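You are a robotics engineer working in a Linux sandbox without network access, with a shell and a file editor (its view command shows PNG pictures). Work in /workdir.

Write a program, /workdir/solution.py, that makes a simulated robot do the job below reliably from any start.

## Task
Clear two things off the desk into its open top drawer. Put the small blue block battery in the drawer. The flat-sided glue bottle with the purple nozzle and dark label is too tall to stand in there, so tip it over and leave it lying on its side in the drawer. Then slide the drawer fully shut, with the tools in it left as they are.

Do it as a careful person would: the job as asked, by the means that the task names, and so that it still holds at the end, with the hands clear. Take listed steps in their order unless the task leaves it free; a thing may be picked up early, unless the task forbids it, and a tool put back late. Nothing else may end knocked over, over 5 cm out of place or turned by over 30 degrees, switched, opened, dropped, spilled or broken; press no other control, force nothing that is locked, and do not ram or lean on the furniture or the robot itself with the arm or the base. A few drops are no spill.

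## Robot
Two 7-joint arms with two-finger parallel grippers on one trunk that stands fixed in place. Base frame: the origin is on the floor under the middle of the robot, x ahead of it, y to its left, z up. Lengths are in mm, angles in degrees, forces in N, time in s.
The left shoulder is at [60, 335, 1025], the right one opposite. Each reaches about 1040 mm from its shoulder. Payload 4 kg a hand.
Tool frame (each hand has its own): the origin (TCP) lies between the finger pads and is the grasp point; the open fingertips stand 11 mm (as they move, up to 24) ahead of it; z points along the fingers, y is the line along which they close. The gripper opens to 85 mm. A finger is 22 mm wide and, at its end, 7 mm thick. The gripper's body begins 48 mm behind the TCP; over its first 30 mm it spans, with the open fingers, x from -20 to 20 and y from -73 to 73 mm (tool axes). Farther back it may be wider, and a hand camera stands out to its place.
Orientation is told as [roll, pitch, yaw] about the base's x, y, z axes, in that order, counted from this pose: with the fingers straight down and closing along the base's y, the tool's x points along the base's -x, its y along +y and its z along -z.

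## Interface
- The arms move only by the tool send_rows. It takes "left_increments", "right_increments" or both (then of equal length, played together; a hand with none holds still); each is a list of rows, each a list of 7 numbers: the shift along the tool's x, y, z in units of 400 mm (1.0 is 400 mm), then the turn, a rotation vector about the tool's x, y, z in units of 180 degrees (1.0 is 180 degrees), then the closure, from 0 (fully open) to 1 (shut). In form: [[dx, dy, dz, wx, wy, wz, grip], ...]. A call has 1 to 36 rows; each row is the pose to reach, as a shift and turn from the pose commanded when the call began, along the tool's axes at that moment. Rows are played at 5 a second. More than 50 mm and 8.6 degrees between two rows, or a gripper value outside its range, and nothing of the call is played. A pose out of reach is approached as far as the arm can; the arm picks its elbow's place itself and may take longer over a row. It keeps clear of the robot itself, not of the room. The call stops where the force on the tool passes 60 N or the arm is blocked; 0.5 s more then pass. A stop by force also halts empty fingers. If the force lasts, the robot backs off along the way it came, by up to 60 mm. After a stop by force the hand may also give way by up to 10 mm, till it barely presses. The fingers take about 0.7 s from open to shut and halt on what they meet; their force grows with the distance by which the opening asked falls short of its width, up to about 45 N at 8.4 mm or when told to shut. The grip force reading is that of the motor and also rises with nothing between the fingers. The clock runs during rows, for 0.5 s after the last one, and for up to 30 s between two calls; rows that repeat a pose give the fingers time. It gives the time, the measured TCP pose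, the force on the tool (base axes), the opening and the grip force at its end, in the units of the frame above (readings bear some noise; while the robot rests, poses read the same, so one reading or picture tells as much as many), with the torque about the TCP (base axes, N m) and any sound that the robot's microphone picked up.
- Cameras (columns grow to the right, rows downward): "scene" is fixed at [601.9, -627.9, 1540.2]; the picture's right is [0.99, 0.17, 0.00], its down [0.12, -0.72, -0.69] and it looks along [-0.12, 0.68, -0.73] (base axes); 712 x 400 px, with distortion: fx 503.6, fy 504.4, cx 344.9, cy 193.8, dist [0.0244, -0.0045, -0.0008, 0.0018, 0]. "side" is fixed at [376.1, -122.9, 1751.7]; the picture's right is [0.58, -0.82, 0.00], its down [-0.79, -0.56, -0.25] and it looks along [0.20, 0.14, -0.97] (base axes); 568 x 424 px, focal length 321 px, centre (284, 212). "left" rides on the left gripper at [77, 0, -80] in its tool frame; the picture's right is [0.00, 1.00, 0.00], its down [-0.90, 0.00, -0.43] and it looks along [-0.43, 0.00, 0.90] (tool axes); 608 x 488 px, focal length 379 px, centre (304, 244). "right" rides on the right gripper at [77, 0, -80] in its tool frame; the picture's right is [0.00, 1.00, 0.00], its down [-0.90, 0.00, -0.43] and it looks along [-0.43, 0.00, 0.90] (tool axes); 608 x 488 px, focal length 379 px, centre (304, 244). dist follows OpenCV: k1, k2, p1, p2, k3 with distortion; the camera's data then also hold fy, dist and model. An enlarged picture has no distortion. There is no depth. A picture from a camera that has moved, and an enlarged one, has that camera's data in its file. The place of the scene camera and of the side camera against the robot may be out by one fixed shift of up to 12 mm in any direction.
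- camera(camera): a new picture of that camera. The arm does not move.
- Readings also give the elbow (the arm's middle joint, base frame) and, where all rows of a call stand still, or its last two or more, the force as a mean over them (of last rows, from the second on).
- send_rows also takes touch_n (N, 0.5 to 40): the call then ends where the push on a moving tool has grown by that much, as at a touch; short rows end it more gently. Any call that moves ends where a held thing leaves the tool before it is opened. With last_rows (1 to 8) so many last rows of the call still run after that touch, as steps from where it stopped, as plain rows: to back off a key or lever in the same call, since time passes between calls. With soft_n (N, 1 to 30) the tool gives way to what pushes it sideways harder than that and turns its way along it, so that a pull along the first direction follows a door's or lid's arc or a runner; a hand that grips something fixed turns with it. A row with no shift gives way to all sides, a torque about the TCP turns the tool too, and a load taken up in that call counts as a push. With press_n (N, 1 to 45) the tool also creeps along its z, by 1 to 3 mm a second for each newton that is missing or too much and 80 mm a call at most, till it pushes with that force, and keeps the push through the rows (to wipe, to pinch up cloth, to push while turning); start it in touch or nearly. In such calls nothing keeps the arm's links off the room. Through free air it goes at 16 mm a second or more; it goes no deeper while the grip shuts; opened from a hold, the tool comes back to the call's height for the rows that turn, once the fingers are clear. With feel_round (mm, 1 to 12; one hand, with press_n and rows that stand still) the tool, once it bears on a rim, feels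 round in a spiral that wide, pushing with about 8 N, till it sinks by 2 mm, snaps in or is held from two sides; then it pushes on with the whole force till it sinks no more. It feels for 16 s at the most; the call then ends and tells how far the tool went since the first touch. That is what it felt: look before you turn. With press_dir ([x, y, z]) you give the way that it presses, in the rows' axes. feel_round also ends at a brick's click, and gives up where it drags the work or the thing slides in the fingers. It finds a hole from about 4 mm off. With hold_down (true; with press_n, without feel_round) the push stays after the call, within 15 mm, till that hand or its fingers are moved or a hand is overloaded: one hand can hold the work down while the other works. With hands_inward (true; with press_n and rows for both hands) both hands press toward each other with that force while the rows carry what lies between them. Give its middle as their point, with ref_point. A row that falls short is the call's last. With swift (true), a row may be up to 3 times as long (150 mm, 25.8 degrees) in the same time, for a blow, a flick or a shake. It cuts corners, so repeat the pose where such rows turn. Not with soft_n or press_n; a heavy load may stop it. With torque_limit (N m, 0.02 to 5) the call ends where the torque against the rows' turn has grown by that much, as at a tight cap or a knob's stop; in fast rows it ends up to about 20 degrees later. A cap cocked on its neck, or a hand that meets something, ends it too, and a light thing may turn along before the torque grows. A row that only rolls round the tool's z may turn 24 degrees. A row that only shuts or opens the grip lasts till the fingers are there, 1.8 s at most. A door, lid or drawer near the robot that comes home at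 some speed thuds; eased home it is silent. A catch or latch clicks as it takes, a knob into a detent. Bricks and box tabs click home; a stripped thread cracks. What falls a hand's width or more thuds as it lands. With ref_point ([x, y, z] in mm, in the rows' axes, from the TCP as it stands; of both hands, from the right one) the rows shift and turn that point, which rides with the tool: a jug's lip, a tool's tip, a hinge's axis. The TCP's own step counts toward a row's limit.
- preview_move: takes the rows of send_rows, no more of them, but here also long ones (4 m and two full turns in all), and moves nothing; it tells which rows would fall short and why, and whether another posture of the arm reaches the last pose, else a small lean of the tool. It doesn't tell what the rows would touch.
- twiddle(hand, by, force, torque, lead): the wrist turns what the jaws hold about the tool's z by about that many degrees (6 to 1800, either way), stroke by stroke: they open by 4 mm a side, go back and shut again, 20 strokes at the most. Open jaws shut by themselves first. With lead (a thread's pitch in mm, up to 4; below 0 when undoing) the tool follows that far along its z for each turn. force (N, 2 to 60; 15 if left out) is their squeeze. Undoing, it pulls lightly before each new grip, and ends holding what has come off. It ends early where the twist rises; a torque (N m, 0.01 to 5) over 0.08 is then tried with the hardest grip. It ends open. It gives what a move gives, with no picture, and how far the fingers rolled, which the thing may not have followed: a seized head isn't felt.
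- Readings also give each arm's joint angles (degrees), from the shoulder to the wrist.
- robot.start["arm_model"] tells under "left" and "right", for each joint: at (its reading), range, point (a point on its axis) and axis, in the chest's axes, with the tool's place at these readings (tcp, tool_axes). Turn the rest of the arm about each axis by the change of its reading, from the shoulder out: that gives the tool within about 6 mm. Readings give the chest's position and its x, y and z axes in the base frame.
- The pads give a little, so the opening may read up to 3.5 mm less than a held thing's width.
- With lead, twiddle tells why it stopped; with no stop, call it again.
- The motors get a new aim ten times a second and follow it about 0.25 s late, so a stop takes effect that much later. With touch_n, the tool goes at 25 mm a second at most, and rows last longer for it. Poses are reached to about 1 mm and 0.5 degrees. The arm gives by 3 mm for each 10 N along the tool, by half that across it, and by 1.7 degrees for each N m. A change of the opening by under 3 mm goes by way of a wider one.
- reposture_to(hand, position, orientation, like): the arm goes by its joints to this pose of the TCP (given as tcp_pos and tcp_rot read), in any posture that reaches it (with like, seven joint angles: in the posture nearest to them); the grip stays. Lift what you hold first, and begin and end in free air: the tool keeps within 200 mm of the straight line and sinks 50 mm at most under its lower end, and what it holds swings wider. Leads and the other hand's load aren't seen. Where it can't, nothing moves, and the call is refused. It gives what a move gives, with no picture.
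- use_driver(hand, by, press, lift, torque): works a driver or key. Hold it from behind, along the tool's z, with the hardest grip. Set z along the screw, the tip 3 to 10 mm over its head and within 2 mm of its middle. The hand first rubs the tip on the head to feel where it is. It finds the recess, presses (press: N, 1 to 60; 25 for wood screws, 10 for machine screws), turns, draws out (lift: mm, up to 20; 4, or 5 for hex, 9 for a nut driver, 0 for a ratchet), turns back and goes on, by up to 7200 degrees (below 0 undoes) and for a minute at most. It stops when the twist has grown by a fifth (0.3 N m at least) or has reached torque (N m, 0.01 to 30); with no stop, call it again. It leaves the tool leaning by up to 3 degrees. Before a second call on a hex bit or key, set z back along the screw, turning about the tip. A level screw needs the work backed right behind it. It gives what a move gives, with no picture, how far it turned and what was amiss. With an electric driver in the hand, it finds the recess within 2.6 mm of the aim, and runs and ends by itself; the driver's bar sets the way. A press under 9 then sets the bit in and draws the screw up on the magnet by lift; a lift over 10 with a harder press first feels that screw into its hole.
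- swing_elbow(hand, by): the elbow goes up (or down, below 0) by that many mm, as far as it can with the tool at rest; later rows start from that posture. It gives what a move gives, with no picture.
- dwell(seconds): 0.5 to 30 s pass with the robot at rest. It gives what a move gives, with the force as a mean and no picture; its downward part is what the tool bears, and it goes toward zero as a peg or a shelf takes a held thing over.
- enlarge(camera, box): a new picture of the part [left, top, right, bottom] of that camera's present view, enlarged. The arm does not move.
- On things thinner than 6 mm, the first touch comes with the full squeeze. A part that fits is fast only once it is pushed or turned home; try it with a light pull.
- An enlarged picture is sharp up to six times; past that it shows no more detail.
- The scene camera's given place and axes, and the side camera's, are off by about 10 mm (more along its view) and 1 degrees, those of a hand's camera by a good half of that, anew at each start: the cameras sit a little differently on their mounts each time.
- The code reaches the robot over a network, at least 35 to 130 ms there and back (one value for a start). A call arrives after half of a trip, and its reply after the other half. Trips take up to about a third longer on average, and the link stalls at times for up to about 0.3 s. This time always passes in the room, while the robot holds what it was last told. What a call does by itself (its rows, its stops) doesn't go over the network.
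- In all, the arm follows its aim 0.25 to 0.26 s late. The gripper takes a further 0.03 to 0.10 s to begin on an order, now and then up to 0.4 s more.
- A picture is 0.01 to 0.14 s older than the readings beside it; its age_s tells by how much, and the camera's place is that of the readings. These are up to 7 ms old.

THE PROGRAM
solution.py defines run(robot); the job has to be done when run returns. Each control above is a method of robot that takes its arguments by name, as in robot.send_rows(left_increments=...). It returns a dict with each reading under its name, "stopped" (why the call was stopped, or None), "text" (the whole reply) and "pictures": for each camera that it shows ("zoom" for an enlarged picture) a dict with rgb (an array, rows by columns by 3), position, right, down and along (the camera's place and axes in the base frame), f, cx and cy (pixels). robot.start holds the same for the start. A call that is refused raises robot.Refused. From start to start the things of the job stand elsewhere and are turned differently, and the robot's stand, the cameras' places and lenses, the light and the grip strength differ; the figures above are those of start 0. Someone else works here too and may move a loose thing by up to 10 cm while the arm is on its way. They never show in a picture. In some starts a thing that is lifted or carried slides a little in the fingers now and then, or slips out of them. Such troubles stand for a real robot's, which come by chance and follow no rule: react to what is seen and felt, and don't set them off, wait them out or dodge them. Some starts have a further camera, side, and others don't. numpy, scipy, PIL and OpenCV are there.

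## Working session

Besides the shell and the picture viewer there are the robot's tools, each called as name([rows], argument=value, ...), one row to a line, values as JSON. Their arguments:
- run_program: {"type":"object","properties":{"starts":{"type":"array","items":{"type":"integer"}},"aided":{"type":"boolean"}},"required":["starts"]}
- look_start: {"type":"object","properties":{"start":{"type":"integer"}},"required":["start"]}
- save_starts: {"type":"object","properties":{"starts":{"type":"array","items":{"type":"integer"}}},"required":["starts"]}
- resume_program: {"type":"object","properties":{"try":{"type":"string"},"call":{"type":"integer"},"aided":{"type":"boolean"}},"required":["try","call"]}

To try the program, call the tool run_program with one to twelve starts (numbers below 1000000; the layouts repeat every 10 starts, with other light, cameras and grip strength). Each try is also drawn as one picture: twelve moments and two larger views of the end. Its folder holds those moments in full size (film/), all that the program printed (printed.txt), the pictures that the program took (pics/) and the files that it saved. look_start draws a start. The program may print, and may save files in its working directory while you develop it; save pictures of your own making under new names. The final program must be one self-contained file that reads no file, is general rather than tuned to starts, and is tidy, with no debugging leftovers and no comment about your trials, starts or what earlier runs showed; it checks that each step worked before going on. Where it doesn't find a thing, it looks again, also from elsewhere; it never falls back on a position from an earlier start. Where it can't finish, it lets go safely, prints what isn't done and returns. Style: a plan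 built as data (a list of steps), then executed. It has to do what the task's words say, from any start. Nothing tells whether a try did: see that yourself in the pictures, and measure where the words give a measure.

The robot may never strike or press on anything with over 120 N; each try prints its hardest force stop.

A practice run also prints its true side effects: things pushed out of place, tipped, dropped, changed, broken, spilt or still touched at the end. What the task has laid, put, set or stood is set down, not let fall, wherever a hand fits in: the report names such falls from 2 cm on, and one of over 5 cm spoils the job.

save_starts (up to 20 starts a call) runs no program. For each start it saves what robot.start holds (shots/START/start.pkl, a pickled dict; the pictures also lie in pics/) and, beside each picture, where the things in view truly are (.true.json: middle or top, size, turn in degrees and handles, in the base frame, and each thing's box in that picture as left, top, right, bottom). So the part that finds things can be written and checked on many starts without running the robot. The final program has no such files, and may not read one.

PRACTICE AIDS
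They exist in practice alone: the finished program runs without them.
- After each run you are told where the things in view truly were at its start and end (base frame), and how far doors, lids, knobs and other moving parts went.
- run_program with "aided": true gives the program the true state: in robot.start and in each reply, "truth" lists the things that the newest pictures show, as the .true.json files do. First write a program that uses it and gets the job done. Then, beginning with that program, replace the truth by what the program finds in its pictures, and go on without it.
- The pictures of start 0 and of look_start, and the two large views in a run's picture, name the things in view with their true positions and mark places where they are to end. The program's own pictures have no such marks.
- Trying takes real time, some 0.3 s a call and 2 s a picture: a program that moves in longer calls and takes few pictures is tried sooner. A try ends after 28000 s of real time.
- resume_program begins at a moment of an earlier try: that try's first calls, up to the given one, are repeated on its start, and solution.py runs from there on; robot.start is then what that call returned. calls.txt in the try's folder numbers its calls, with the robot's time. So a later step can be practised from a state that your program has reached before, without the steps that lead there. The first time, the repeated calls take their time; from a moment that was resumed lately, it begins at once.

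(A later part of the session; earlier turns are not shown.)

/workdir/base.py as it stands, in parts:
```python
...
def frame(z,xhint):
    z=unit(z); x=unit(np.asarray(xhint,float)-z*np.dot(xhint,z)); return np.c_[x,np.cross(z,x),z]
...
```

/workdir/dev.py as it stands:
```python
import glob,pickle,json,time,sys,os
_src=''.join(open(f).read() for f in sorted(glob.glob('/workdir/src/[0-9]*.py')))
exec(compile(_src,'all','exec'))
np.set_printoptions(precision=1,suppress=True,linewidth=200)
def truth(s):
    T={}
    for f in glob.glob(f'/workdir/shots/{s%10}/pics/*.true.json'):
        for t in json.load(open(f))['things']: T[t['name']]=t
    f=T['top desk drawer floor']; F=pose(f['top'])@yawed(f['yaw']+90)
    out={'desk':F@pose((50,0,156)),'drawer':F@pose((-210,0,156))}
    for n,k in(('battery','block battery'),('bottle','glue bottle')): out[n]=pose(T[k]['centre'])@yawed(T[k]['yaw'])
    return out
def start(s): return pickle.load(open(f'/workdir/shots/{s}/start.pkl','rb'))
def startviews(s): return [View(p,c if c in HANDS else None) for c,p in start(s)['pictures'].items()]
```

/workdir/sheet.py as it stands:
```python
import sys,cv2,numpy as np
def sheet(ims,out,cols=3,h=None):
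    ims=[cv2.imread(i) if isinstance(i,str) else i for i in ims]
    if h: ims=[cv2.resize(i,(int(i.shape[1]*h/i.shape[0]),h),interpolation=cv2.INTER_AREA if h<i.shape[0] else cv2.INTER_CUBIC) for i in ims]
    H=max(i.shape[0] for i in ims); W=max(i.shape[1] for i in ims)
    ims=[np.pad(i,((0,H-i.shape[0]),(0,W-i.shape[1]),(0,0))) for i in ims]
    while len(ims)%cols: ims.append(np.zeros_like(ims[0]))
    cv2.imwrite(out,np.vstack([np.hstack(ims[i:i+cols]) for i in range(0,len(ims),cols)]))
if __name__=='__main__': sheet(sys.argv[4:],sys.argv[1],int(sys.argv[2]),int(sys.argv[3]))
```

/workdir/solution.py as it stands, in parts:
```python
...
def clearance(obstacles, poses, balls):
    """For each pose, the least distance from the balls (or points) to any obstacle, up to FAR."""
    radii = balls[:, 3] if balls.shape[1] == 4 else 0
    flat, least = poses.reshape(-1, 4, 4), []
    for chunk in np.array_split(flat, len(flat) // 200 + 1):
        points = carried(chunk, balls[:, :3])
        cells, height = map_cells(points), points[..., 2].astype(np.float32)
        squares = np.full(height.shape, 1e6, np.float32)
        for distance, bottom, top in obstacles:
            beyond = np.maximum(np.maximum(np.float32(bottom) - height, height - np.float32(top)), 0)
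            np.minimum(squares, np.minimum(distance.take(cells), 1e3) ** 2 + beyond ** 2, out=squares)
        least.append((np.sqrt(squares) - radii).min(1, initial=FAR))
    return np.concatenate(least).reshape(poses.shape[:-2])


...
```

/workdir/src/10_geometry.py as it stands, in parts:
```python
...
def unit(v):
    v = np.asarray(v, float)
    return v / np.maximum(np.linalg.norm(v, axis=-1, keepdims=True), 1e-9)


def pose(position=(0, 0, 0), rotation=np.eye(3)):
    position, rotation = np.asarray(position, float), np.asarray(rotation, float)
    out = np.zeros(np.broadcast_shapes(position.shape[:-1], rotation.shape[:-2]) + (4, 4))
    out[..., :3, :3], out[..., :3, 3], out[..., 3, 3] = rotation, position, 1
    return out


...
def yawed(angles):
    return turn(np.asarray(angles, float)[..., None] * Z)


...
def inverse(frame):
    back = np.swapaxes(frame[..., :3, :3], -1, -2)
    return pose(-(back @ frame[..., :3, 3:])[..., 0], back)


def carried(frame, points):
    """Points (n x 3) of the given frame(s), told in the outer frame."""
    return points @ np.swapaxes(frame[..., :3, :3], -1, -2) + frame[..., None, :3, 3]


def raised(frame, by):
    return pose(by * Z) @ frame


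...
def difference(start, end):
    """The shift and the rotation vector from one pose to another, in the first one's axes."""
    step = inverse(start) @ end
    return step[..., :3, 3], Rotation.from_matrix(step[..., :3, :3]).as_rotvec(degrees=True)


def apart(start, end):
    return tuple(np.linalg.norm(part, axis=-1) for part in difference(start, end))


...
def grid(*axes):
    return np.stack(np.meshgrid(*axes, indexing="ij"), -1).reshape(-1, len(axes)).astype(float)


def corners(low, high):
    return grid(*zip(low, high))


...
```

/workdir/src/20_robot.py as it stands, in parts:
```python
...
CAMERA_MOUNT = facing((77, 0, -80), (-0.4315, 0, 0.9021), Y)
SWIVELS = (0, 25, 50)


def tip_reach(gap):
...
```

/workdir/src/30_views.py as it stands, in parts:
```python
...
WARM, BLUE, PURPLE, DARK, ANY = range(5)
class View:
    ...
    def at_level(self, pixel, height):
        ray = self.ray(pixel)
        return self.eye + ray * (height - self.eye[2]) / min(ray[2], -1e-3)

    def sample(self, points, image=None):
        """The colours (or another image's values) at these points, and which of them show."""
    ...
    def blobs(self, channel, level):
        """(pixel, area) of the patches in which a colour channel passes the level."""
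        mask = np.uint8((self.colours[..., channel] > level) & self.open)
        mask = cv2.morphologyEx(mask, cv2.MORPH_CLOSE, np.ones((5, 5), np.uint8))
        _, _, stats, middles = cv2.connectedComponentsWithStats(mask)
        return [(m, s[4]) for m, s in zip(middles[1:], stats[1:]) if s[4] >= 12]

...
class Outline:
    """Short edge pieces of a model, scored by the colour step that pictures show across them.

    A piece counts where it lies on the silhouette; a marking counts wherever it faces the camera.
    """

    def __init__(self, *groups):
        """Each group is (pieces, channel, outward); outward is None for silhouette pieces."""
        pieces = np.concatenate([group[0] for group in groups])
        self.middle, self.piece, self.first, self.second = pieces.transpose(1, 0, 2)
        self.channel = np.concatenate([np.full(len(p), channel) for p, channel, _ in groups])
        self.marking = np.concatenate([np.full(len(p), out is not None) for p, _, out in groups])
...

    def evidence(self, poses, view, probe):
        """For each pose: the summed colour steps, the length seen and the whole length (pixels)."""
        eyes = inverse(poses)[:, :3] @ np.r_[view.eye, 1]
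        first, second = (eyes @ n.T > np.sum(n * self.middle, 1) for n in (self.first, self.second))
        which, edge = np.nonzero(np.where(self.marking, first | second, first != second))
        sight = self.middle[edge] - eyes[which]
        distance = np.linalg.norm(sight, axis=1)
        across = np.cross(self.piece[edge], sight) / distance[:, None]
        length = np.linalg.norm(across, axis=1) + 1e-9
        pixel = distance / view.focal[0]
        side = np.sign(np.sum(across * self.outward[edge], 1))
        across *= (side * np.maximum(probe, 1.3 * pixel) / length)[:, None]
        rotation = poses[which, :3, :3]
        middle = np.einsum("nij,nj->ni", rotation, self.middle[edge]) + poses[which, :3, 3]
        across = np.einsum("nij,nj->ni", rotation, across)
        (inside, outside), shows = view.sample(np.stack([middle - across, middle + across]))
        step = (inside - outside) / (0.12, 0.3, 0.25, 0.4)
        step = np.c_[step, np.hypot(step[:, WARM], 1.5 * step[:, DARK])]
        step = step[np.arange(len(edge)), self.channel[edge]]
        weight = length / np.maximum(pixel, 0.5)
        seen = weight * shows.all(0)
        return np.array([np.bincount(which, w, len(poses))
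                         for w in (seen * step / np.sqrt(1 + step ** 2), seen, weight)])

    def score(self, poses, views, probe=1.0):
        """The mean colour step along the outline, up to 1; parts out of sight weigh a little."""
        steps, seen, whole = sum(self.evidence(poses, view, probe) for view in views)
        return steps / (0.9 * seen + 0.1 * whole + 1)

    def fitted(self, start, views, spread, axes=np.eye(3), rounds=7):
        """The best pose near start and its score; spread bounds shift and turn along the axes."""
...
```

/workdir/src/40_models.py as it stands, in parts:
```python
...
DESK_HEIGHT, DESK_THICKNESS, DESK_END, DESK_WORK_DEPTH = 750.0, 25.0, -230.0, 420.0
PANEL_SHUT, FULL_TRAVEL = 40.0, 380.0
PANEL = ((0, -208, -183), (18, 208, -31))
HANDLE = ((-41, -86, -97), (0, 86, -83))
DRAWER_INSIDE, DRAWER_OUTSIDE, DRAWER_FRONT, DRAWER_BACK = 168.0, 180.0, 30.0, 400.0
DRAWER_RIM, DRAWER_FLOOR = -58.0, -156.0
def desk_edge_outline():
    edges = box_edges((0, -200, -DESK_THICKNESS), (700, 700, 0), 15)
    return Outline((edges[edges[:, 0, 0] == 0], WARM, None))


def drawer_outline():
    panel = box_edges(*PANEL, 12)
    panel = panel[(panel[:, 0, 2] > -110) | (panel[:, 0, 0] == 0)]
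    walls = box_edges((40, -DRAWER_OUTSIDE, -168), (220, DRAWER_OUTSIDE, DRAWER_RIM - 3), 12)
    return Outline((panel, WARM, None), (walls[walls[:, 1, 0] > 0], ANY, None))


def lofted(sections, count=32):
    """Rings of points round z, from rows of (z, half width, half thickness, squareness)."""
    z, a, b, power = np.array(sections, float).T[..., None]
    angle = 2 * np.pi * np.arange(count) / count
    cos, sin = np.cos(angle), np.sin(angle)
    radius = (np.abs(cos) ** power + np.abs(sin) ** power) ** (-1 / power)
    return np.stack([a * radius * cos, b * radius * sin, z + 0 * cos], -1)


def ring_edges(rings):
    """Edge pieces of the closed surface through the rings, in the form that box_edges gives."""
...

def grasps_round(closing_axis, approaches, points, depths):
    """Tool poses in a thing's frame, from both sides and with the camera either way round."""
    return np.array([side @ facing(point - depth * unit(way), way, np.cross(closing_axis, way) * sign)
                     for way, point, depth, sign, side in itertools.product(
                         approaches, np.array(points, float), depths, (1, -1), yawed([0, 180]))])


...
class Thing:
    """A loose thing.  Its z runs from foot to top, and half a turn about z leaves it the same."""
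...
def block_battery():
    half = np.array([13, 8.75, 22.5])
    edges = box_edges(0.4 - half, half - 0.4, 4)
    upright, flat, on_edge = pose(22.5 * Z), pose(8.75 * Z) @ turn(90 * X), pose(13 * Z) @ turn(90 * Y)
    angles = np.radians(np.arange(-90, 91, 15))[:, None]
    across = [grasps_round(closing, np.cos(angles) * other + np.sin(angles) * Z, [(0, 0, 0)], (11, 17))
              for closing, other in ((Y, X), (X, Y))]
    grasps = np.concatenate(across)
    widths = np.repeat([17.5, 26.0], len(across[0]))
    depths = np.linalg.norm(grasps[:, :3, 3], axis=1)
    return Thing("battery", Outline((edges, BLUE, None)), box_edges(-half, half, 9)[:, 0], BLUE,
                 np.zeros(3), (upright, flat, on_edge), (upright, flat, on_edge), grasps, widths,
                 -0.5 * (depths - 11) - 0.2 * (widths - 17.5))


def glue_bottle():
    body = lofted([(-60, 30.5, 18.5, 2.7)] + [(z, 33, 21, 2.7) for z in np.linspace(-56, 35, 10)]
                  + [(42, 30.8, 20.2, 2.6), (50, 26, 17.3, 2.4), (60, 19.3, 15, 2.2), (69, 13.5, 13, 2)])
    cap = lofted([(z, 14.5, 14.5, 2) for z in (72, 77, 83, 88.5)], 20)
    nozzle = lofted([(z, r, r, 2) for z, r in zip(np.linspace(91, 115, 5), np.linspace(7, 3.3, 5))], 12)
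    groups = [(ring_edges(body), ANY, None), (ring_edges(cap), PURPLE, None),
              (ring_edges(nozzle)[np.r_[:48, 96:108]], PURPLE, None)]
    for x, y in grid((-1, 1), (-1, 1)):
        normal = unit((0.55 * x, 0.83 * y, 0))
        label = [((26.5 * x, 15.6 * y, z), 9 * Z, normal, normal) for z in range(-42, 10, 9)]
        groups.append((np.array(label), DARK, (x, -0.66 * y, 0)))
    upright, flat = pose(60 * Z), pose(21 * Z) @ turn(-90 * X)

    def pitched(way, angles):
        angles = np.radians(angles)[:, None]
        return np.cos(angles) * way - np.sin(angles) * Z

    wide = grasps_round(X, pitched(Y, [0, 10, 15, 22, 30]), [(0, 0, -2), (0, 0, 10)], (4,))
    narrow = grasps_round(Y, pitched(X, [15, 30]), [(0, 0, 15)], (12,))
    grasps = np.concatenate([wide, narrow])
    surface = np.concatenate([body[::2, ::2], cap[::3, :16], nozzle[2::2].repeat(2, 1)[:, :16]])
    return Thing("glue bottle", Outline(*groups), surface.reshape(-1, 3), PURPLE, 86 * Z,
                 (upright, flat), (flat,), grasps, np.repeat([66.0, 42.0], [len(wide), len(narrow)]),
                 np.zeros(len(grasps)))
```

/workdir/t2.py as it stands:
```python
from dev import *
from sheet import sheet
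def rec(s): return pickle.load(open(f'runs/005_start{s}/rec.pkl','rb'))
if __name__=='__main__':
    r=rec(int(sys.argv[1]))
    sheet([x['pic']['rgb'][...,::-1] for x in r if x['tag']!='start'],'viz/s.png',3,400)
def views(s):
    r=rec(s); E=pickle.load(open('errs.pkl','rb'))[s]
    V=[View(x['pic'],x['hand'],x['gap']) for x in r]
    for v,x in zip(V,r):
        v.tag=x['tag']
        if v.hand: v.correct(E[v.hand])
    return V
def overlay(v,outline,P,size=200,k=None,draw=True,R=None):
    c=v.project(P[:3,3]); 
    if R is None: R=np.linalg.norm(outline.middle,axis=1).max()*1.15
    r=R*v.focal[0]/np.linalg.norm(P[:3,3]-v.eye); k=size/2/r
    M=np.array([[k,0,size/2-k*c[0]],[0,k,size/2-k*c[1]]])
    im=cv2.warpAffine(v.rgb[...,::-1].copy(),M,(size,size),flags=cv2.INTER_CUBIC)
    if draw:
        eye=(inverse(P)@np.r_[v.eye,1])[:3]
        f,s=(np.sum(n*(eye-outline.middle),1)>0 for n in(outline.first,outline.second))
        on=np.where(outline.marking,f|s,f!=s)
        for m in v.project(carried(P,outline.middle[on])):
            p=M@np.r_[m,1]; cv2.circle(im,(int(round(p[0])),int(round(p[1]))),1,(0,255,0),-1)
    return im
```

View /workdir/viz/s.png

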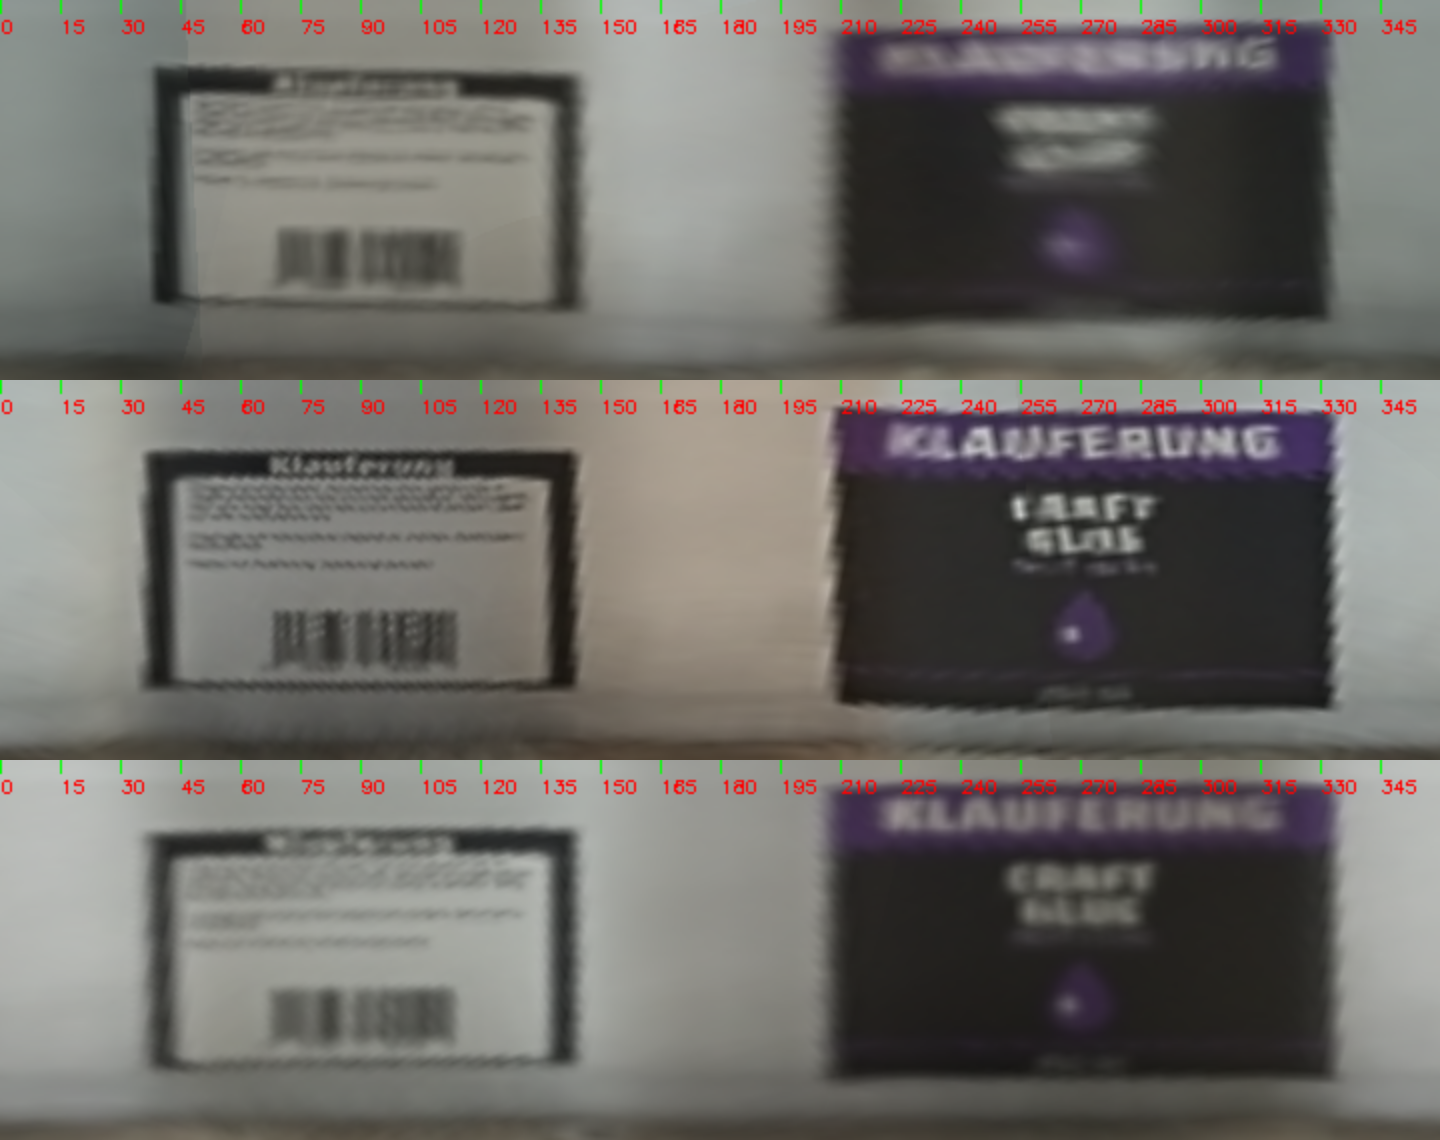

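```bash
cd /workdir && python - <<'E'
import re
p='src/30_views.py'; s=open(p).read()
old=s[s.index('    A piece counts where it lies'):s.index('    def evidence')]
new='''    A piece is (middle, extent, normal, normal) and counts where just one of its two faces is
    turned to the camera.  A marking on the surface has no second normal, and runs anticlockwise.
    """

    def __init__(self, *groups):
        """Each group is (pieces, the colour channel in which the inside stands out)."""
        pieces = np.concatenate([pieces for pieces, _ in groups])
        self.middle, self.piece, self.first, self.second = pieces.transpose(1, 0, 2)
        self.channel = np.concatenate([np.full(len(pieces), channel) for pieces, channel in groups])
        self.outward = np.where(self.second.any(1, keepdims=True), self.first + self.second,
                                np.cross(self.piece, self.first))

'''
s=s.replace(old,new)
s=s.replace("np.nonzero(np.where(self.marking, first | second, first != second))","np.nonzero(first != second)")
open(p,'w').write(s)
p='src/40_models.py'; s=open(p).read()
s=s.replace(", WARM, None)",", WARM)").replace(", ANY, None)",", ANY)").replace(", BLUE, None)",", BLUE)").replace(", PURPLE, None)",", PURPLE)")
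s=s.replace('''def lofted(sections, count=32):''','''def lofted(sections, angles):''').replace('''    angle = 2 * np.pi * np.arange(count) / count
    cos, sin = np.cos(angle), np.sin(angle)
''','''    cos, sin = np.cos(np.radians(angles)), np.sin(np.radians(angles))
''')
s=s.replace('''def grasps_round(''','''def label_edges(rings):
    """Edge pieces round a label that covers these (open) rings of an oval body."""
    loop = np.concatenate([rings[0, :-1], rings[:-1, -1], rings[-1, :0:-1], rings[:0:-1, 0]])
    piece = np.roll(loop, -1, 0) - loop
    middle = loop + piece / 2
    return np.stack([middle, piece, unit(middle * (0.4, 1, 0)), 0 * middle], 1)


def grasps_round(''')
old=s[s.index('    body = lofted('):s.index('    upright, flat = pose(60')]
new='''    def oval(heights):
        return [(z, 33, 21, 2.7) for z in heights]

    body = lofted([(-60, 30.5, 18.5, 2.7), *oval(np.linspace(-56, 35, 10)), (42, 30.8, 20.2, 2.6),
                   (50, 26, 17.3, 2.4), (60, 19.3, 15, 2.2), (69, 13.5, 13, 2)], np.arange(0, 360, 12))
    cap = lofted([(z, 14.5, 14.5, 2) for z in (72, 77, 83, 88.5)], np.arange(0, 360, 18))
    nozzle = lofted([(91 + 6 * k, 7 - 0.9 * k, 7 - 0.9 * k, 2) for k in range(5)], np.arange(0, 360, 36))
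    front = lofted(oval(np.linspace(-45, 28, 10)), np.linspace(207.5, 332.5, 11))
    back = lofted(oval(np.linspace(-42, 17, 8)), np.linspace(36.5, 143.5, 9))
    outline = Outline((ring_edges(body), ANY), (ring_edges(cap), PURPLE), (ring_edges(nozzle), PURPLE),
                      (label_edges(front), DARK), (label_edges(back), DARK))
'''
s=s.replace(old,new)
s=s.replace('''    surface = np.concatenate([body[::2, ::2], cap[::3, :16], nozzle[2::2].repeat(2, 1)[:, :16]])
    return Thing("glue bottle", Outline(*groups), surface.reshape(-1, 3), PURPLE, 86 * Z,''','''    surface = np.concatenate([part.reshape(-1, 3) for part in (body[1::2, ::2], body[0, ::2], cap[::3, ::2], nozzle[2::2, ::2])])
    return Thing("glue bottle", outline, surface, PURPLE, 86 * Z,''')
open(p,'w').write(s)
s=open('t2.py').read().replace("np.where(outline.marking,f|s,f!=s)","f!=s"); open('t2.py','w').write(s)
E
cat > t6.py <<'E'
from t2 import *
B=block_battery(); G=glue_bottle()
for s in range(1,11):
    V=[v for v in views(s) if v.hand and v.tag!='start']; T=truth(s)
    P=T['bottle']@pose((0,0,60-87.5)); Q=T['battery']@pose((0,0,22.5-24))
    o=[]
    for th,W in ((B,Q),(G,P)):
        vals=[]
        for v in V[:3]:
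            pts=carried(W,th.landmark+np.random.default_rng(0).uniform(-7,7,(100,3)))
            c,sh=v.sample(pts); vals.append(np.percentile(c[:,th.colour],60) if sh.all() else np.nan)
        bg=[np.percentile(v.colours[...,th.colour][v.open],90) for v in V[:3]]
        o+=[' '.join('%.2f'%x for x in vals),'bg',' '.join('%.2f'%x for x in bg),'|']
    print(s,*o,['%.2f'%G.outline.score((P@yawed(a))[None],V,1.5)[0] for a in(0,90,180)])
E
python t6.py
```

```text
1 -0.01 0.38 0.24 bg 0.02 0.03 -0.00 | 0.25 0.29 0.27 bg -0.04 -0.05 -0.05 | ['0.50', '0.25', '0.43']
2 0.46 0.39 0.23 bg 0.04 0.05 0.02 | 0.27 0.28 0.33 bg -0.03 -0.04 -0.04 | ['0.54', '0.29', '0.47']
3 0.24 0.36 0.23 bg 0.03 0.04 0.01 | 0.21 0.25 0.27 bg -0.05 -0.05 -0.06 | ['0.54', '0.28', '0.48']
4 0.44 0.29 0.26 bg 0.05 0.05 0.02 | 0.33 0.30 nan bg -0.02 -0.03 -0.03 | ['0.54', '0.26', '0.47']
5 0.22 0.33 0.31 bg -0.03 -0.03 -0.06 | 0.39 0.40 0.43 bg -0.03 -0.03 -0.06 | ['0.55', '0.31', '0.51']
6 0.33 0.47 0.42 bg 0.04 0.01 0.04 | 0.30 nan 0.31 bg -0.03 -0.04 -0.04 | ['0.68', '0.30', '0.53']
7 0.37 0.39 0.40 bg -0.01 0.01 0.02 | 0.34 0.32 0.32 bg -0.03 -0.04 -0.03 | ['0.55', '0.28', '0.45']
8 0.43 0.35 0.44 bg 0.03 0.02 0.01 | 0.29 0.31 0.33 bg -0.02 -0.03 -0.03 | ['0.59', '0.31', '0.53']
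9 0.37 0.22 0.24 bg -0.00 0.00 -0.03 | 0.31 0.36 0.38 bg -0.02 -0.01 -0.03 | ['0.58', '0.34', '0.58']
10 0.32 0.42 0.46 bg 0.03 0.04 0.01 | 0.29 0.31 0.36 bg -0.02 -0.03 -0.02 | ['0.47', '0.27', '0.41']
```

```bash
cd /workdir && cat >> src/60_look.py <<'E'
@dataclass
class Surface:
    """A level rectangle on which things may rest."""
    frame: np.ndarray
    low: tuple
    high: tuple

    def holds(self, points, margin=0):
        local = carried(inverse(self.frame), np.atleast_2d(points))[..., :2]
        return ((local > np.add(self.low, margin)) & (local < np.subtract(self.high, margin))).all(-1)


def locate(thing, views, surfaces):
    """The pose in which the thing, resting on one of the surfaces, best fits the views; its score."""
    guesses = []
    for view in views:
        for (pixel, area), surface, rest in itertools.product(
                view.blobs(thing.colour, 0.14), surfaces, thing.rests):
            landmark = carried(rest, thing.landmark[None])[0]
            spot = view.at_level(pixel, surface.frame[2, 3] + landmark[2])
            size = np.sqrt(area) * np.linalg.norm(spot - view.eye) / view.focal[0]
            if 12 < size < 60 and surface.holds(spot, -30):
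                guesses.append(pose(spot) @ yawed(np.arange(0, 360, 18)) @ pose(-landmark) @ rest)
    if not guesses:
        return None, 0.0
    scores = np.array([thing.outline.score(turned, views, 4) for turned in guesses])
    starts = []
    for k in np.argsort(-scores.max(1))[:5]:
        guess = guesses[k][scores[k].argmax()]
        if not any(np.less(apart(guess, other), (8, 20)).all() for other in starts):
            starts.append(guess)
    rough = max((thing.outline.fitted(guess, views, (5, 5, 0, 0, 0, 14), rounds=4) for guess in starts),
                key=lambda fit: fit[1])[0]
    return max((thing.outline.fitted(rough @ half, views, (1.5, 1.5, 0, 0, 0, 6), rounds=5)
                for half in yawed([0, 180])), key=lambda fit: fit[1])
E
sed -i 's/(upright, flat), (flat,), grasps/(upright, flat, flat @ yawed(180)), (flat,), grasps/' src/40_models.py
cat >> t2.py <<'E'
def surfaces(T):
    return [Surface(T['desk'],(0,DESK_END),(DESK_WORK_DEPTH,1000)),Surface(raised(T['drawer'],DRAWER_FLOOR),(DRAWER_FRONT,-168),(DRAWER_BACK,168))]
def err(P,W):
    if P is None: return 'none'
    best=min((difference(W@h,P) for h in yawed([0,180])),key=lambda d:np.linalg.norm(d[1]))
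    return '%5.1f %5.1f'%(np.linalg.norm(best[0]),np.linalg.norm(best[1]))
E
cat > t6.py <<'E'
from t2 import *
B=block_battery(); G=glue_bottle()
for s in range(1,11):
    V=[v for v in views(s) if v.hand and v.tag!='start']; T=truth(s)
    P=T['bottle']@pose((0,0,60-87.5)); Q=T['battery']@pose((0,0,22.5-24))
    for th,W in ((B,Q),(G,P)):
        o=[]; t0=time.time()
        for U in (V,V[:3],V[:1],V[1:2],V[2:3]):
            F,sc=locate(th,U,surfaces(T)); o.append(err(F,W)+' %.2f |'%sc)
        print(s,th.name[:4],*o,'%.1f'%(time.time()-t0))
E
python t6.py
```

```text
1 batt   1.2   3.1 0.38 |   1.7   2.9 0.40 | none 0.00 |   2.1   3.8 0.65 |   1.8   0.1 0.45 | 2.5
1 glue   1.5   0.2 0.54 |   1.7   0.2 0.60 |   2.8   0.9 0.55 |   2.4   0.4 0.70 |   1.3   0.2 0.56 | 4.1
2 batt   0.6   0.5 0.54 |   0.5   0.4 0.54 |  15.9  90.4 0.68 |  16.2  94.3 0.64 |   0.6   1.8 0.53 | 2.8
2 glue   1.0   0.4 0.55 |   1.0   0.4 0.56 |   0.8   0.2 0.61 |   1.8   0.1 0.61 |   1.3  18.5 0.38 | 3.8
3 batt   0.3   1.2 0.53 |   0.8   0.3 0.55 |   0.5   0.1 0.63 |   1.3  11.6 0.59 |   1.0   2.6 0.47 | 2.4
3 glue   0.7   0.6 0.54 |   1.0   0.7 0.57 |   1.9   1.3 0.51 |   1.1   2.2 0.68 |   0.8   0.1 0.54 | 3.3
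4 batt   0.7   1.5 0.59 |   0.8   1.8 0.64 |   0.9   0.4 0.76 |   1.6   3.5 0.60 |   0.7   1.7 0.60 | 2.0
4 glue   0.7   0.5 0.54 |   0.7   0.8 0.60 |   0.8   1.6 0.66 |   0.9   0.8 0.55 |   8.0   0.7 0.36 | 4.6
5 batt   0.1   0.7 0.52 |   0.7   1.1 0.59 |  20.4  90.0 0.67 |   1.1   8.2 0.64 |   1.5   0.4 0.52 | 2.6
5 glue   0.7   1.3 0.56 |   0.8   1.2 0.59 |   0.9   2.5 0.67 |   1.6   5.2 0.60 |   0.7   1.3 0.55 | 4.9
6 batt   0.5   0.5 0.64 |   0.6   0.5 0.66 |   0.5   7.9 0.56 |   0.7   1.9 0.70 |  14.0  90.0 0.77 | 2.3
6 glue   0.9   0.4 0.69 |   1.2   0.4 0.77 |   1.3   0.1 0.75 |   2.0   0.0 0.77 |   3.3   0.4 0.80 | 5.8
7 batt   1.1   1.4 0.58 |   1.2   1.2 0.63 |   1.5   2.9 0.57 |   1.1   1.0 0.70 |   1.8  14.5 0.66 | 3.1
7 glue   1.4   0.0 0.59 |   1.3   0.6 0.59 |   2.2  49.9 0.34 |   0.7   0.3 0.61 |   0.8   1.6 0.63 | 3.9
8 batt   0.1   0.0 0.67 |   0.4   0.0 0.72 |   0.7   0.2 0.68 |   0.4   1.6 0.72 |   0.8   0.6 0.77 | 3.0
8 glue   0.5   0.0 0.59 |   0.5   0.2 0.57 |   0.6   2.4 0.63 |   1.1   0.1 0.61 |   0.5   0.3 0.48 | 3.7
9 batt   0.9   0.9 0.65 |   0.9   2.3 0.71 |   1.0   5.6 0.70 |   1.2   1.0 0.71 |   0.8   0.1 0.73 | 3.2
9 glue   1.4   2.6 0.63 |   1.4   2.6 0.64 |   0.9   5.2 0.66 |   2.0   2.7 0.65 |   1.1   0.6 0.62 | 4.7
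10 batt   1.0   1.8 0.62 |   1.2   0.2 0.63 |   0.8   5.5 0.54 |   1.6   4.3 0.70 |   1.8   0.2 0.71 | 2.7
10 glue   1.3   0.6 0.50 |   1.4   0.6 0.55 |   1.6   1.0 0.55 |   2.0   1.5 0.64 |   1.1   1.3 0.47 | 4.1
```

```bash
cd /workdir && cat > t6.py <<'E'
from t2 import *
B=block_battery(); G=glue_bottle()
class Ex(Surface):
    def holds(self,p,m=0): return super().holds(p,m) and np.linalg.norm(p[:2]-self.ex[:2])>self.r
for s in range(1,11):
    V=[v for v in views(s) if v.hand and v.tag!='start']; T=truth(s)
    o=[]
    for th,W,r in ((B,T['battery'],70),(G,T['bottle'],250)):
        S=[Ex(x.frame,x.low,x.high) for x in surfaces(T)]
        for x in S: x.ex=W[:3,3]; x.r=r
        for U in (V,V[:3],V[1:3],V[3:5],V[5:7]):
            F,sc=locate(th,U,S); o.append('%.2f'%sc+(str(np.round((inverse(T['desk'])@F)[:2,3])) if sc>0.33 else ''))
        o.append('|')
    print(s,*o)
E
python t6.py
cat > t7.py <<'E'
from t2 import *
ims=[]
for s in (1,3,5,7,9):
    V=[v for v in views(s) if v.tag=='drawer']; T=truth(s); S=surfaces(T)[1]
    xs,ys=np.arange(30,300,1.5),np.arange(-168,168,1.5)
    pts=carried(S.frame,grid(xs,ys,[0])).reshape(len(xs),len(ys),3)
    for v in V:
        c,sh=v.sample(pts,v.rgb); ims.append(c[...,::-1]*sh[...,None])
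sheet(ims,'viz/s.png',4,280)
E
python t7.py
```

```text
1 0.17 0.34[-171. -128.] 0.38[-171. -128.] 0.18 0.23 | 0.24 0.00 0.00 0.00 0.45[352. 643.] |
2 0.17 0.33 0.37[-171. -127.] 0.18 0.22 | 0.28 0.00 0.00 0.00 0.44[498. 709.] |
3 0.18 0.30 0.34[-171. -126.] 0.19 0.23 | 0.18 0.27 0.33[226.  77.] 0.00 0.35[226. 419.] |
4 0.19 0.37[-172. -126.] 0.42[-172. -126.] 0.18 0.23 | 0.15 0.00 0.00 0.00 0.37[171. 814.] |
5 0.16 0.33[-171. -126.] 0.37[-171. -126.] 0.20 0.21 | 0.34[527. 608.] 0.29 0.00 0.00 0.47[364. 667.] |
6 0.14 0.39[-175. -126.] 0.43[-175. -126.] 0.25 0.21 | 0.29 0.32 0.37[  87. -189.] 0.30 0.36[403. 178.] |
7 0.14 0.41[-174. -123.] 0.45[-174. -123.] 0.25 0.18 | 0.22 0.23 0.24 0.00 0.41[259. 212.] |
8 0.17 0.22 0.24 0.27 0.23 | 0.19 0.00 0.00 0.00 0.51[353. 585.] |
9 0.17 0.34[-170. -126.] 0.38[-170. -126.] 0.31 0.22 | 0.40[526. 637.] 0.27 0.28 0.00 0.52[375. 600.] |
10 0.15 0.31 0.35[-171. -128.] 0.21 0.23 | 0.30 0.32 0.00 0.00 0.44[355. 669.] |
```

View /workdir/viz/s.png

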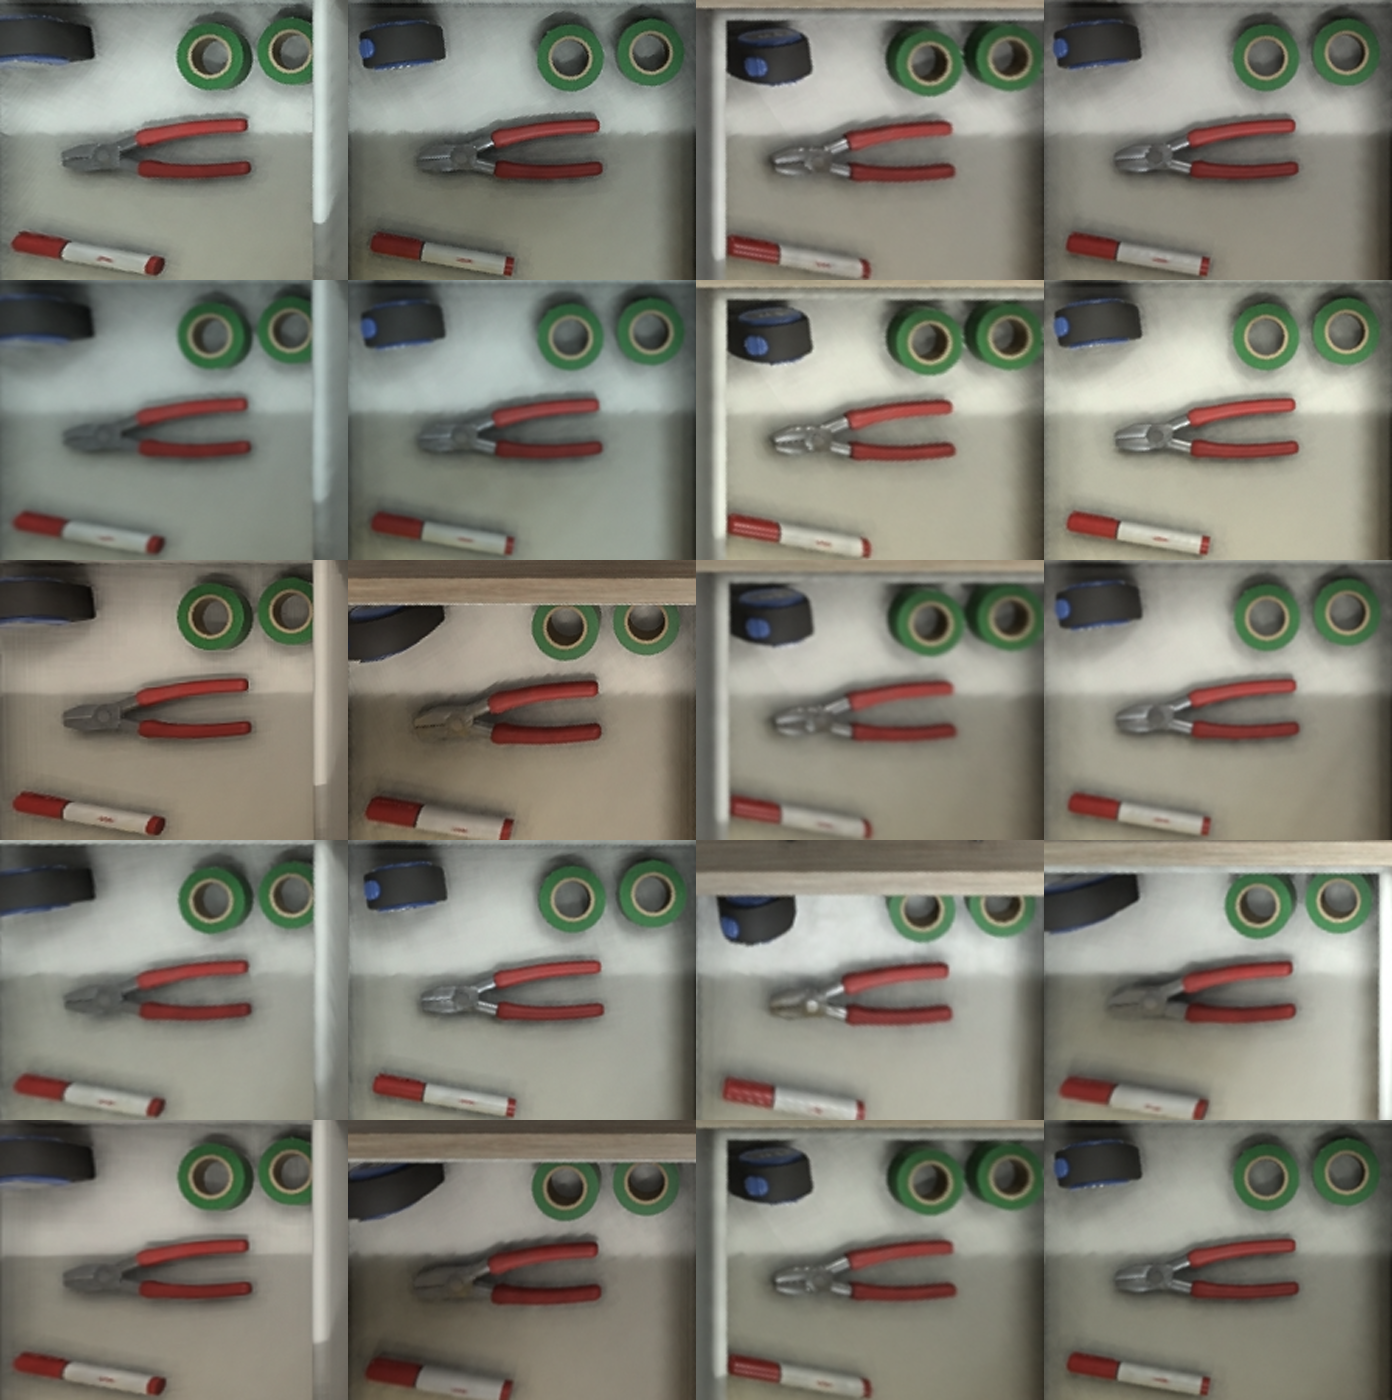

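```bash
cd /workdir && cat > src/50_room.py <<'E'


# -------------------------------------------------------------------------------------- room

CELL = 2.0
MAP_LOW, MAP_SIZE = np.array([-100.0, -900.0]), (720, 1000)
FAR = 60.0
SUPPORT_SINK = 7.0


def map_cells(points):
    cells = np.clip(((points[..., :2] - MAP_LOW) / CELL + 0.5).astype(int), 0, np.subtract(MAP_SIZE, 1))
    return cells[..., 0] * MAP_SIZE[1] + cells[..., 1]


def distance_map(mask):
    return np.minimum(cv2.distanceTransform(np.uint8(mask == 0), cv2.DIST_L2, 5) * CELL, 1e3)


def fill_hull(mask, cells):
    outline = cv2.convexHull(np.int32(np.clip(cells[:, 1::-1], -1e4, 1e4) * 16))
    return cv2.fillConvexPoly(mask, outline, 1, shift=4)


def prisms(solids):
    """Upright obstacles (distance map, bottom, top) round sets of points."""
    masks = {}
    for points in solids:
        levels = round(points[:, 2].min()), round(points[:, 2].max())
        fill_hull(masks.setdefault(levels, np.zeros(MAP_SIZE, np.uint8)), (points[:, :2] - MAP_LOW) / CELL)
    return [(distance_map(mask), *levels) for levels, mask in masks.items()]


def scattered(points, bottom, top):
    """An upright obstacle over single points."""
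    mask = np.zeros(MAP_SIZE, np.uint8)
    mask.flat[map_cells(points)] = 1
    return distance_map(mask), bottom, top


def clearance(obstacles, poses, balls):
    """For each pose, the least distance from the balls (or points) to any obstacle, up to FAR."""
    radii = balls[:, 3] if balls.shape[1] == 4 else 0
    flat, least = poses.reshape(-1, 4, 4), []
    for chunk in np.array_split(flat, len(flat) // 100 + 1):
        points = carried(chunk, balls[:, :3])
        cells, height = map_cells(points), points[..., 2].astype(np.float32)
        squares = np.full(height.shape, 1e6, np.float32)
        for distance, bottom, top in obstacles:
            beyond = np.maximum(np.maximum(np.float32(bottom) - height, height - np.float32(top)), 0)
            np.minimum(squares, distance.take(cells) ** 2 + beyond ** 2, out=squares)
        least.append((np.sqrt(squares) - radii).min(1, initial=FAR))
    return np.concatenate(least).reshape(poses.shape[:-2])


def desk_solids(desk):
    """The desk top, what stands at its back, the chest under it and the robot's stand.

    Surfaces to set things on are put a little too low, so that the fingers may come near them.
    """
    boxes = [((0, DESK_END, -DESK_THICKNESS), (800, 1400, -SUPPORT_SINK)),
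             ((DESK_WORK_DEPTH, DESK_END, 0), (800, 1400, 450)),
             ((PANEL_SHUT + 18, -210, -700), (800, 210, DRAWER_FLOOR - 20)),
             ((PANEL_SHUT + 18, -210, -700), (800, -DRAWER_OUTSIDE, -DESK_THICKNESS)),
             ((PANEL_SHUT + 18, DRAWER_OUTSIDE, -700), (800, 210, -DESK_THICKNESS))]
    return [carried(desk, corners(*box)) for box in boxes] + [corners(*ROBOT_STAND)]


def drawer_solids(drawer):
    inner, outer = DRAWER_INSIDE, DRAWER_OUTSIDE
    boxes = [PANEL, HANDLE,
             ((18, -outer, -170), (DRAWER_BACK, outer, DRAWER_FLOOR - SUPPORT_SINK)),
             ((18, inner, -170), (DRAWER_BACK, outer, DRAWER_RIM)),
             ((18, -outer, -170), (DRAWER_BACK, -inner, DRAWER_RIM)),
             ((18, -outer, -170), (DRAWER_FRONT, outer, DRAWER_RIM))]
    return [carried(drawer, corners(*box)) for box in boxes]


@dataclass
class Surface:
    """A level rectangle on which things may rest."""
    frame: np.ndarray
    low: tuple
    high: tuple

    @property
    def level(self):
        return self.frame[2, 3]

    def holds(self, point, margin=0):
        local = carried(inverse(self.frame), point[None])[0, :2]
        return bool(np.all((local > np.add(self.low, margin)) & (local < np.subtract(self.high, margin))))

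    def points(self, spacing):
        xs, ys = (np.arange(low, high, spacing) for low, high in zip(self.low, self.high))
        return carried(self.frame, grid(xs, ys, [0])).reshape(len(xs), len(ys), 3)

    def hidden(self, eye, solids):
        """Which of its map cells lie behind the solids, seen from the eye."""
        mask = np.zeros(self.points(CELL).shape[:2], np.uint8)
        eye = carried(inverse(self.frame), eye[None])[0]
        for points in solids:
            points = carried(inverse(self.frame), points)
            if 10 < points[:, 2].max() < eye[2] - 10:
                stretch = eye[2] / (eye[2] - np.maximum(points[:, 2:], 0))
                fill_hull(mask, ((eye + (points - eye) * stretch)[:, :2] - self.low) / CELL)
        return cv2.dilate(mask, np.ones((7, 7), np.uint8)) > 0


def oddness(view, surface, solids):
    """Over the surface's cells: 1 where the view shows something else, -1 where it shows it bare."""
    colours, shows = view.sample(surface.points(CELL))
    shows &= ~surface.hidden(view.eye, solids)
    if shows.sum() < 500:
        return np.zeros(shows.shape, np.int8)
    colours = colours[tuple(ndimage.distance_transform_edt(~shows, None, False, True))]
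    colours -= np.median(colours[shows], 0)
    shade = np.uint8(np.clip(128 + 80 * colours[..., DARK], 0, 255))
    contrast = cv2.absdiff(shade, cv2.medianBlur(shade, 23)) / 80
    odd = (contrast > 0.13) | (colours[..., DARK] > 0.8) | (np.linalg.norm(colours[..., :DARK], axis=-1) > 0.3)
    odd = cv2.morphologyEx(np.uint8(odd), cv2.MORPH_CLOSE, np.ones((5, 5), np.uint8))
    return (2 * np.int8(odd) - 1) * shows


def clutter(views, surface, solids):
    """What lies on the surface, carved from the views: (obstacles, points that aren't bare)."""
    points = surface.points(CELL)
    odd = np.array([oddness(view, surface, solids) for view in views])
    bare = odd.min(0) < 0
    standing = ndimage.binary_opening(~bare & (odd.max(0) > 0), np.ones((2, 2)))
    labels, count = ndimage.label(standing)
    for label in 1 + np.flatnonzero(np.bincount(labels.ravel(), minlength=count + 1)[1:] > 2000):
        around = distance_map(labels == label)
        if np.mean(odd.max(0)[(around > 5) & (around < 12)] > 0) < 0.25:
            standing &= labels != label         # its outline is the same from all sides: it is flat
    cells, obstacles = np.argwhere(standing).astype(float), []
    for top, next_level in ((20, 20), (35, 35), (50, 50), (75, 0)):
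        obstacles.append(scattered(points[tuple(cells.T.astype(int))], surface.level, surface.level + top))
        for view, seen in zip(views, odd):
            eye = carried(inverse(surface.frame), view.eye[None])[0]
            foot = (eye[:2] - surface.low) / CELL
            behind = foot + (cells - foot) * eye[2] / (eye[2] - next_level)
            cells = cells[ndimage.map_coordinates(seen, behind.T, order=0) >= 0]
    return obstacles, points[~bare]
E
python - <<'E'
p='/workdir/src/60_look.py'; s=open(p).read()
s=s[:s.index('@dataclass\nclass Surface')]+s[s.index('def locate'):]
s=s.replace("surface.frame[2, 3] +","surface.level +")
open(p,'w').write(s)
p='/workdir/src/20_robot.py'; s=open(p).read()
s=s.replace("SWIVELS = (0, 25, 50)\n","SWIVELS = (0, 25, 50)\nROBOT_STAND = ((-90, -470, 0), (180, 470, 760))\n")
open(p,'w').write(s)
E
cat > t7.py <<'E'
from t2 import *
B=block_battery(); G=glue_bottle()
def show(V,S,solids,k=2):
    t0=time.time(); obs,taken=clutter(V,S,solids); dt=time.time()-t0
    pts=S.points(CELL); cells=map_cells(pts)
    acc=np.zeros(pts.shape); W=np.zeros(pts.shape[:2])
    for v in V:
        c,sh=v.sample(pts,v.rgb); sh=sh&~S.hidden(v.eye,solids); w=sh*unit(v.eye-pts)[...,2]**20; acc+=c*w[...,None]; W+=w
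    im=np.uint8(acc/(W[...,None]+1e-30))[...,::-1].copy(); m=im.copy()
    m[scattered(taken,0,0)[0].take(cells)==0]=(90,90,90)
    for o,c in zip(obs,[(255,0,0),(0,255,0),(0,255,255),(0,0,255)]): m[o[0].take(cells)==0]=c
    return cv2.resize(np.hstack([im,m]),None,fx=k,fy=k,interpolation=cv2.INTER_NEAREST),dt
if __name__=='__main__':
  ims=[];im2=[]
  for s in range(1,11):
    V=[v for v in views(s) if v.hand and v.tag!='start']; T=truth(s); D,S=surfaces(T); S.high=(320,168); D.high=(420,750); D.low=(6,-224)
    P=T['bottle']@pose((0,0,60-87.5)); Q=T['battery']@pose((0,0,22.5-24))
    a,dt=show([v for v in V if v.tag=='drawer'],S,desk_solids(T['desk'])[:1]+drawer_solids(T['drawer'])); ims.append(a)
    if s%2: a,dt2=show(V,D,[carried(P,G.surface),carried(Q,B.surface)],1.5); im2.append(a)
    print(dt,dt2)
  sheet(ims,'viz/s.png',2); sheet(im2,'viz/s2.png',1)
E
python t7.py
```

```text
0.12484240531921387 0.5784716606140137
0.10811090469360352 0.5784716606140137
0.10884809494018555 0.5877699851989746
0.11564850807189941 0.5877699851989746
0.08452630043029785 0.43038105964660645
0.11367678642272949 0.43038105964660645
0.11732888221740723 0.6075425148010254
0.1161041259765625 0.6075425148010254
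0.11485099792480469 0.5409033298492432
0.12143445014953613 0.5409033298492432
```

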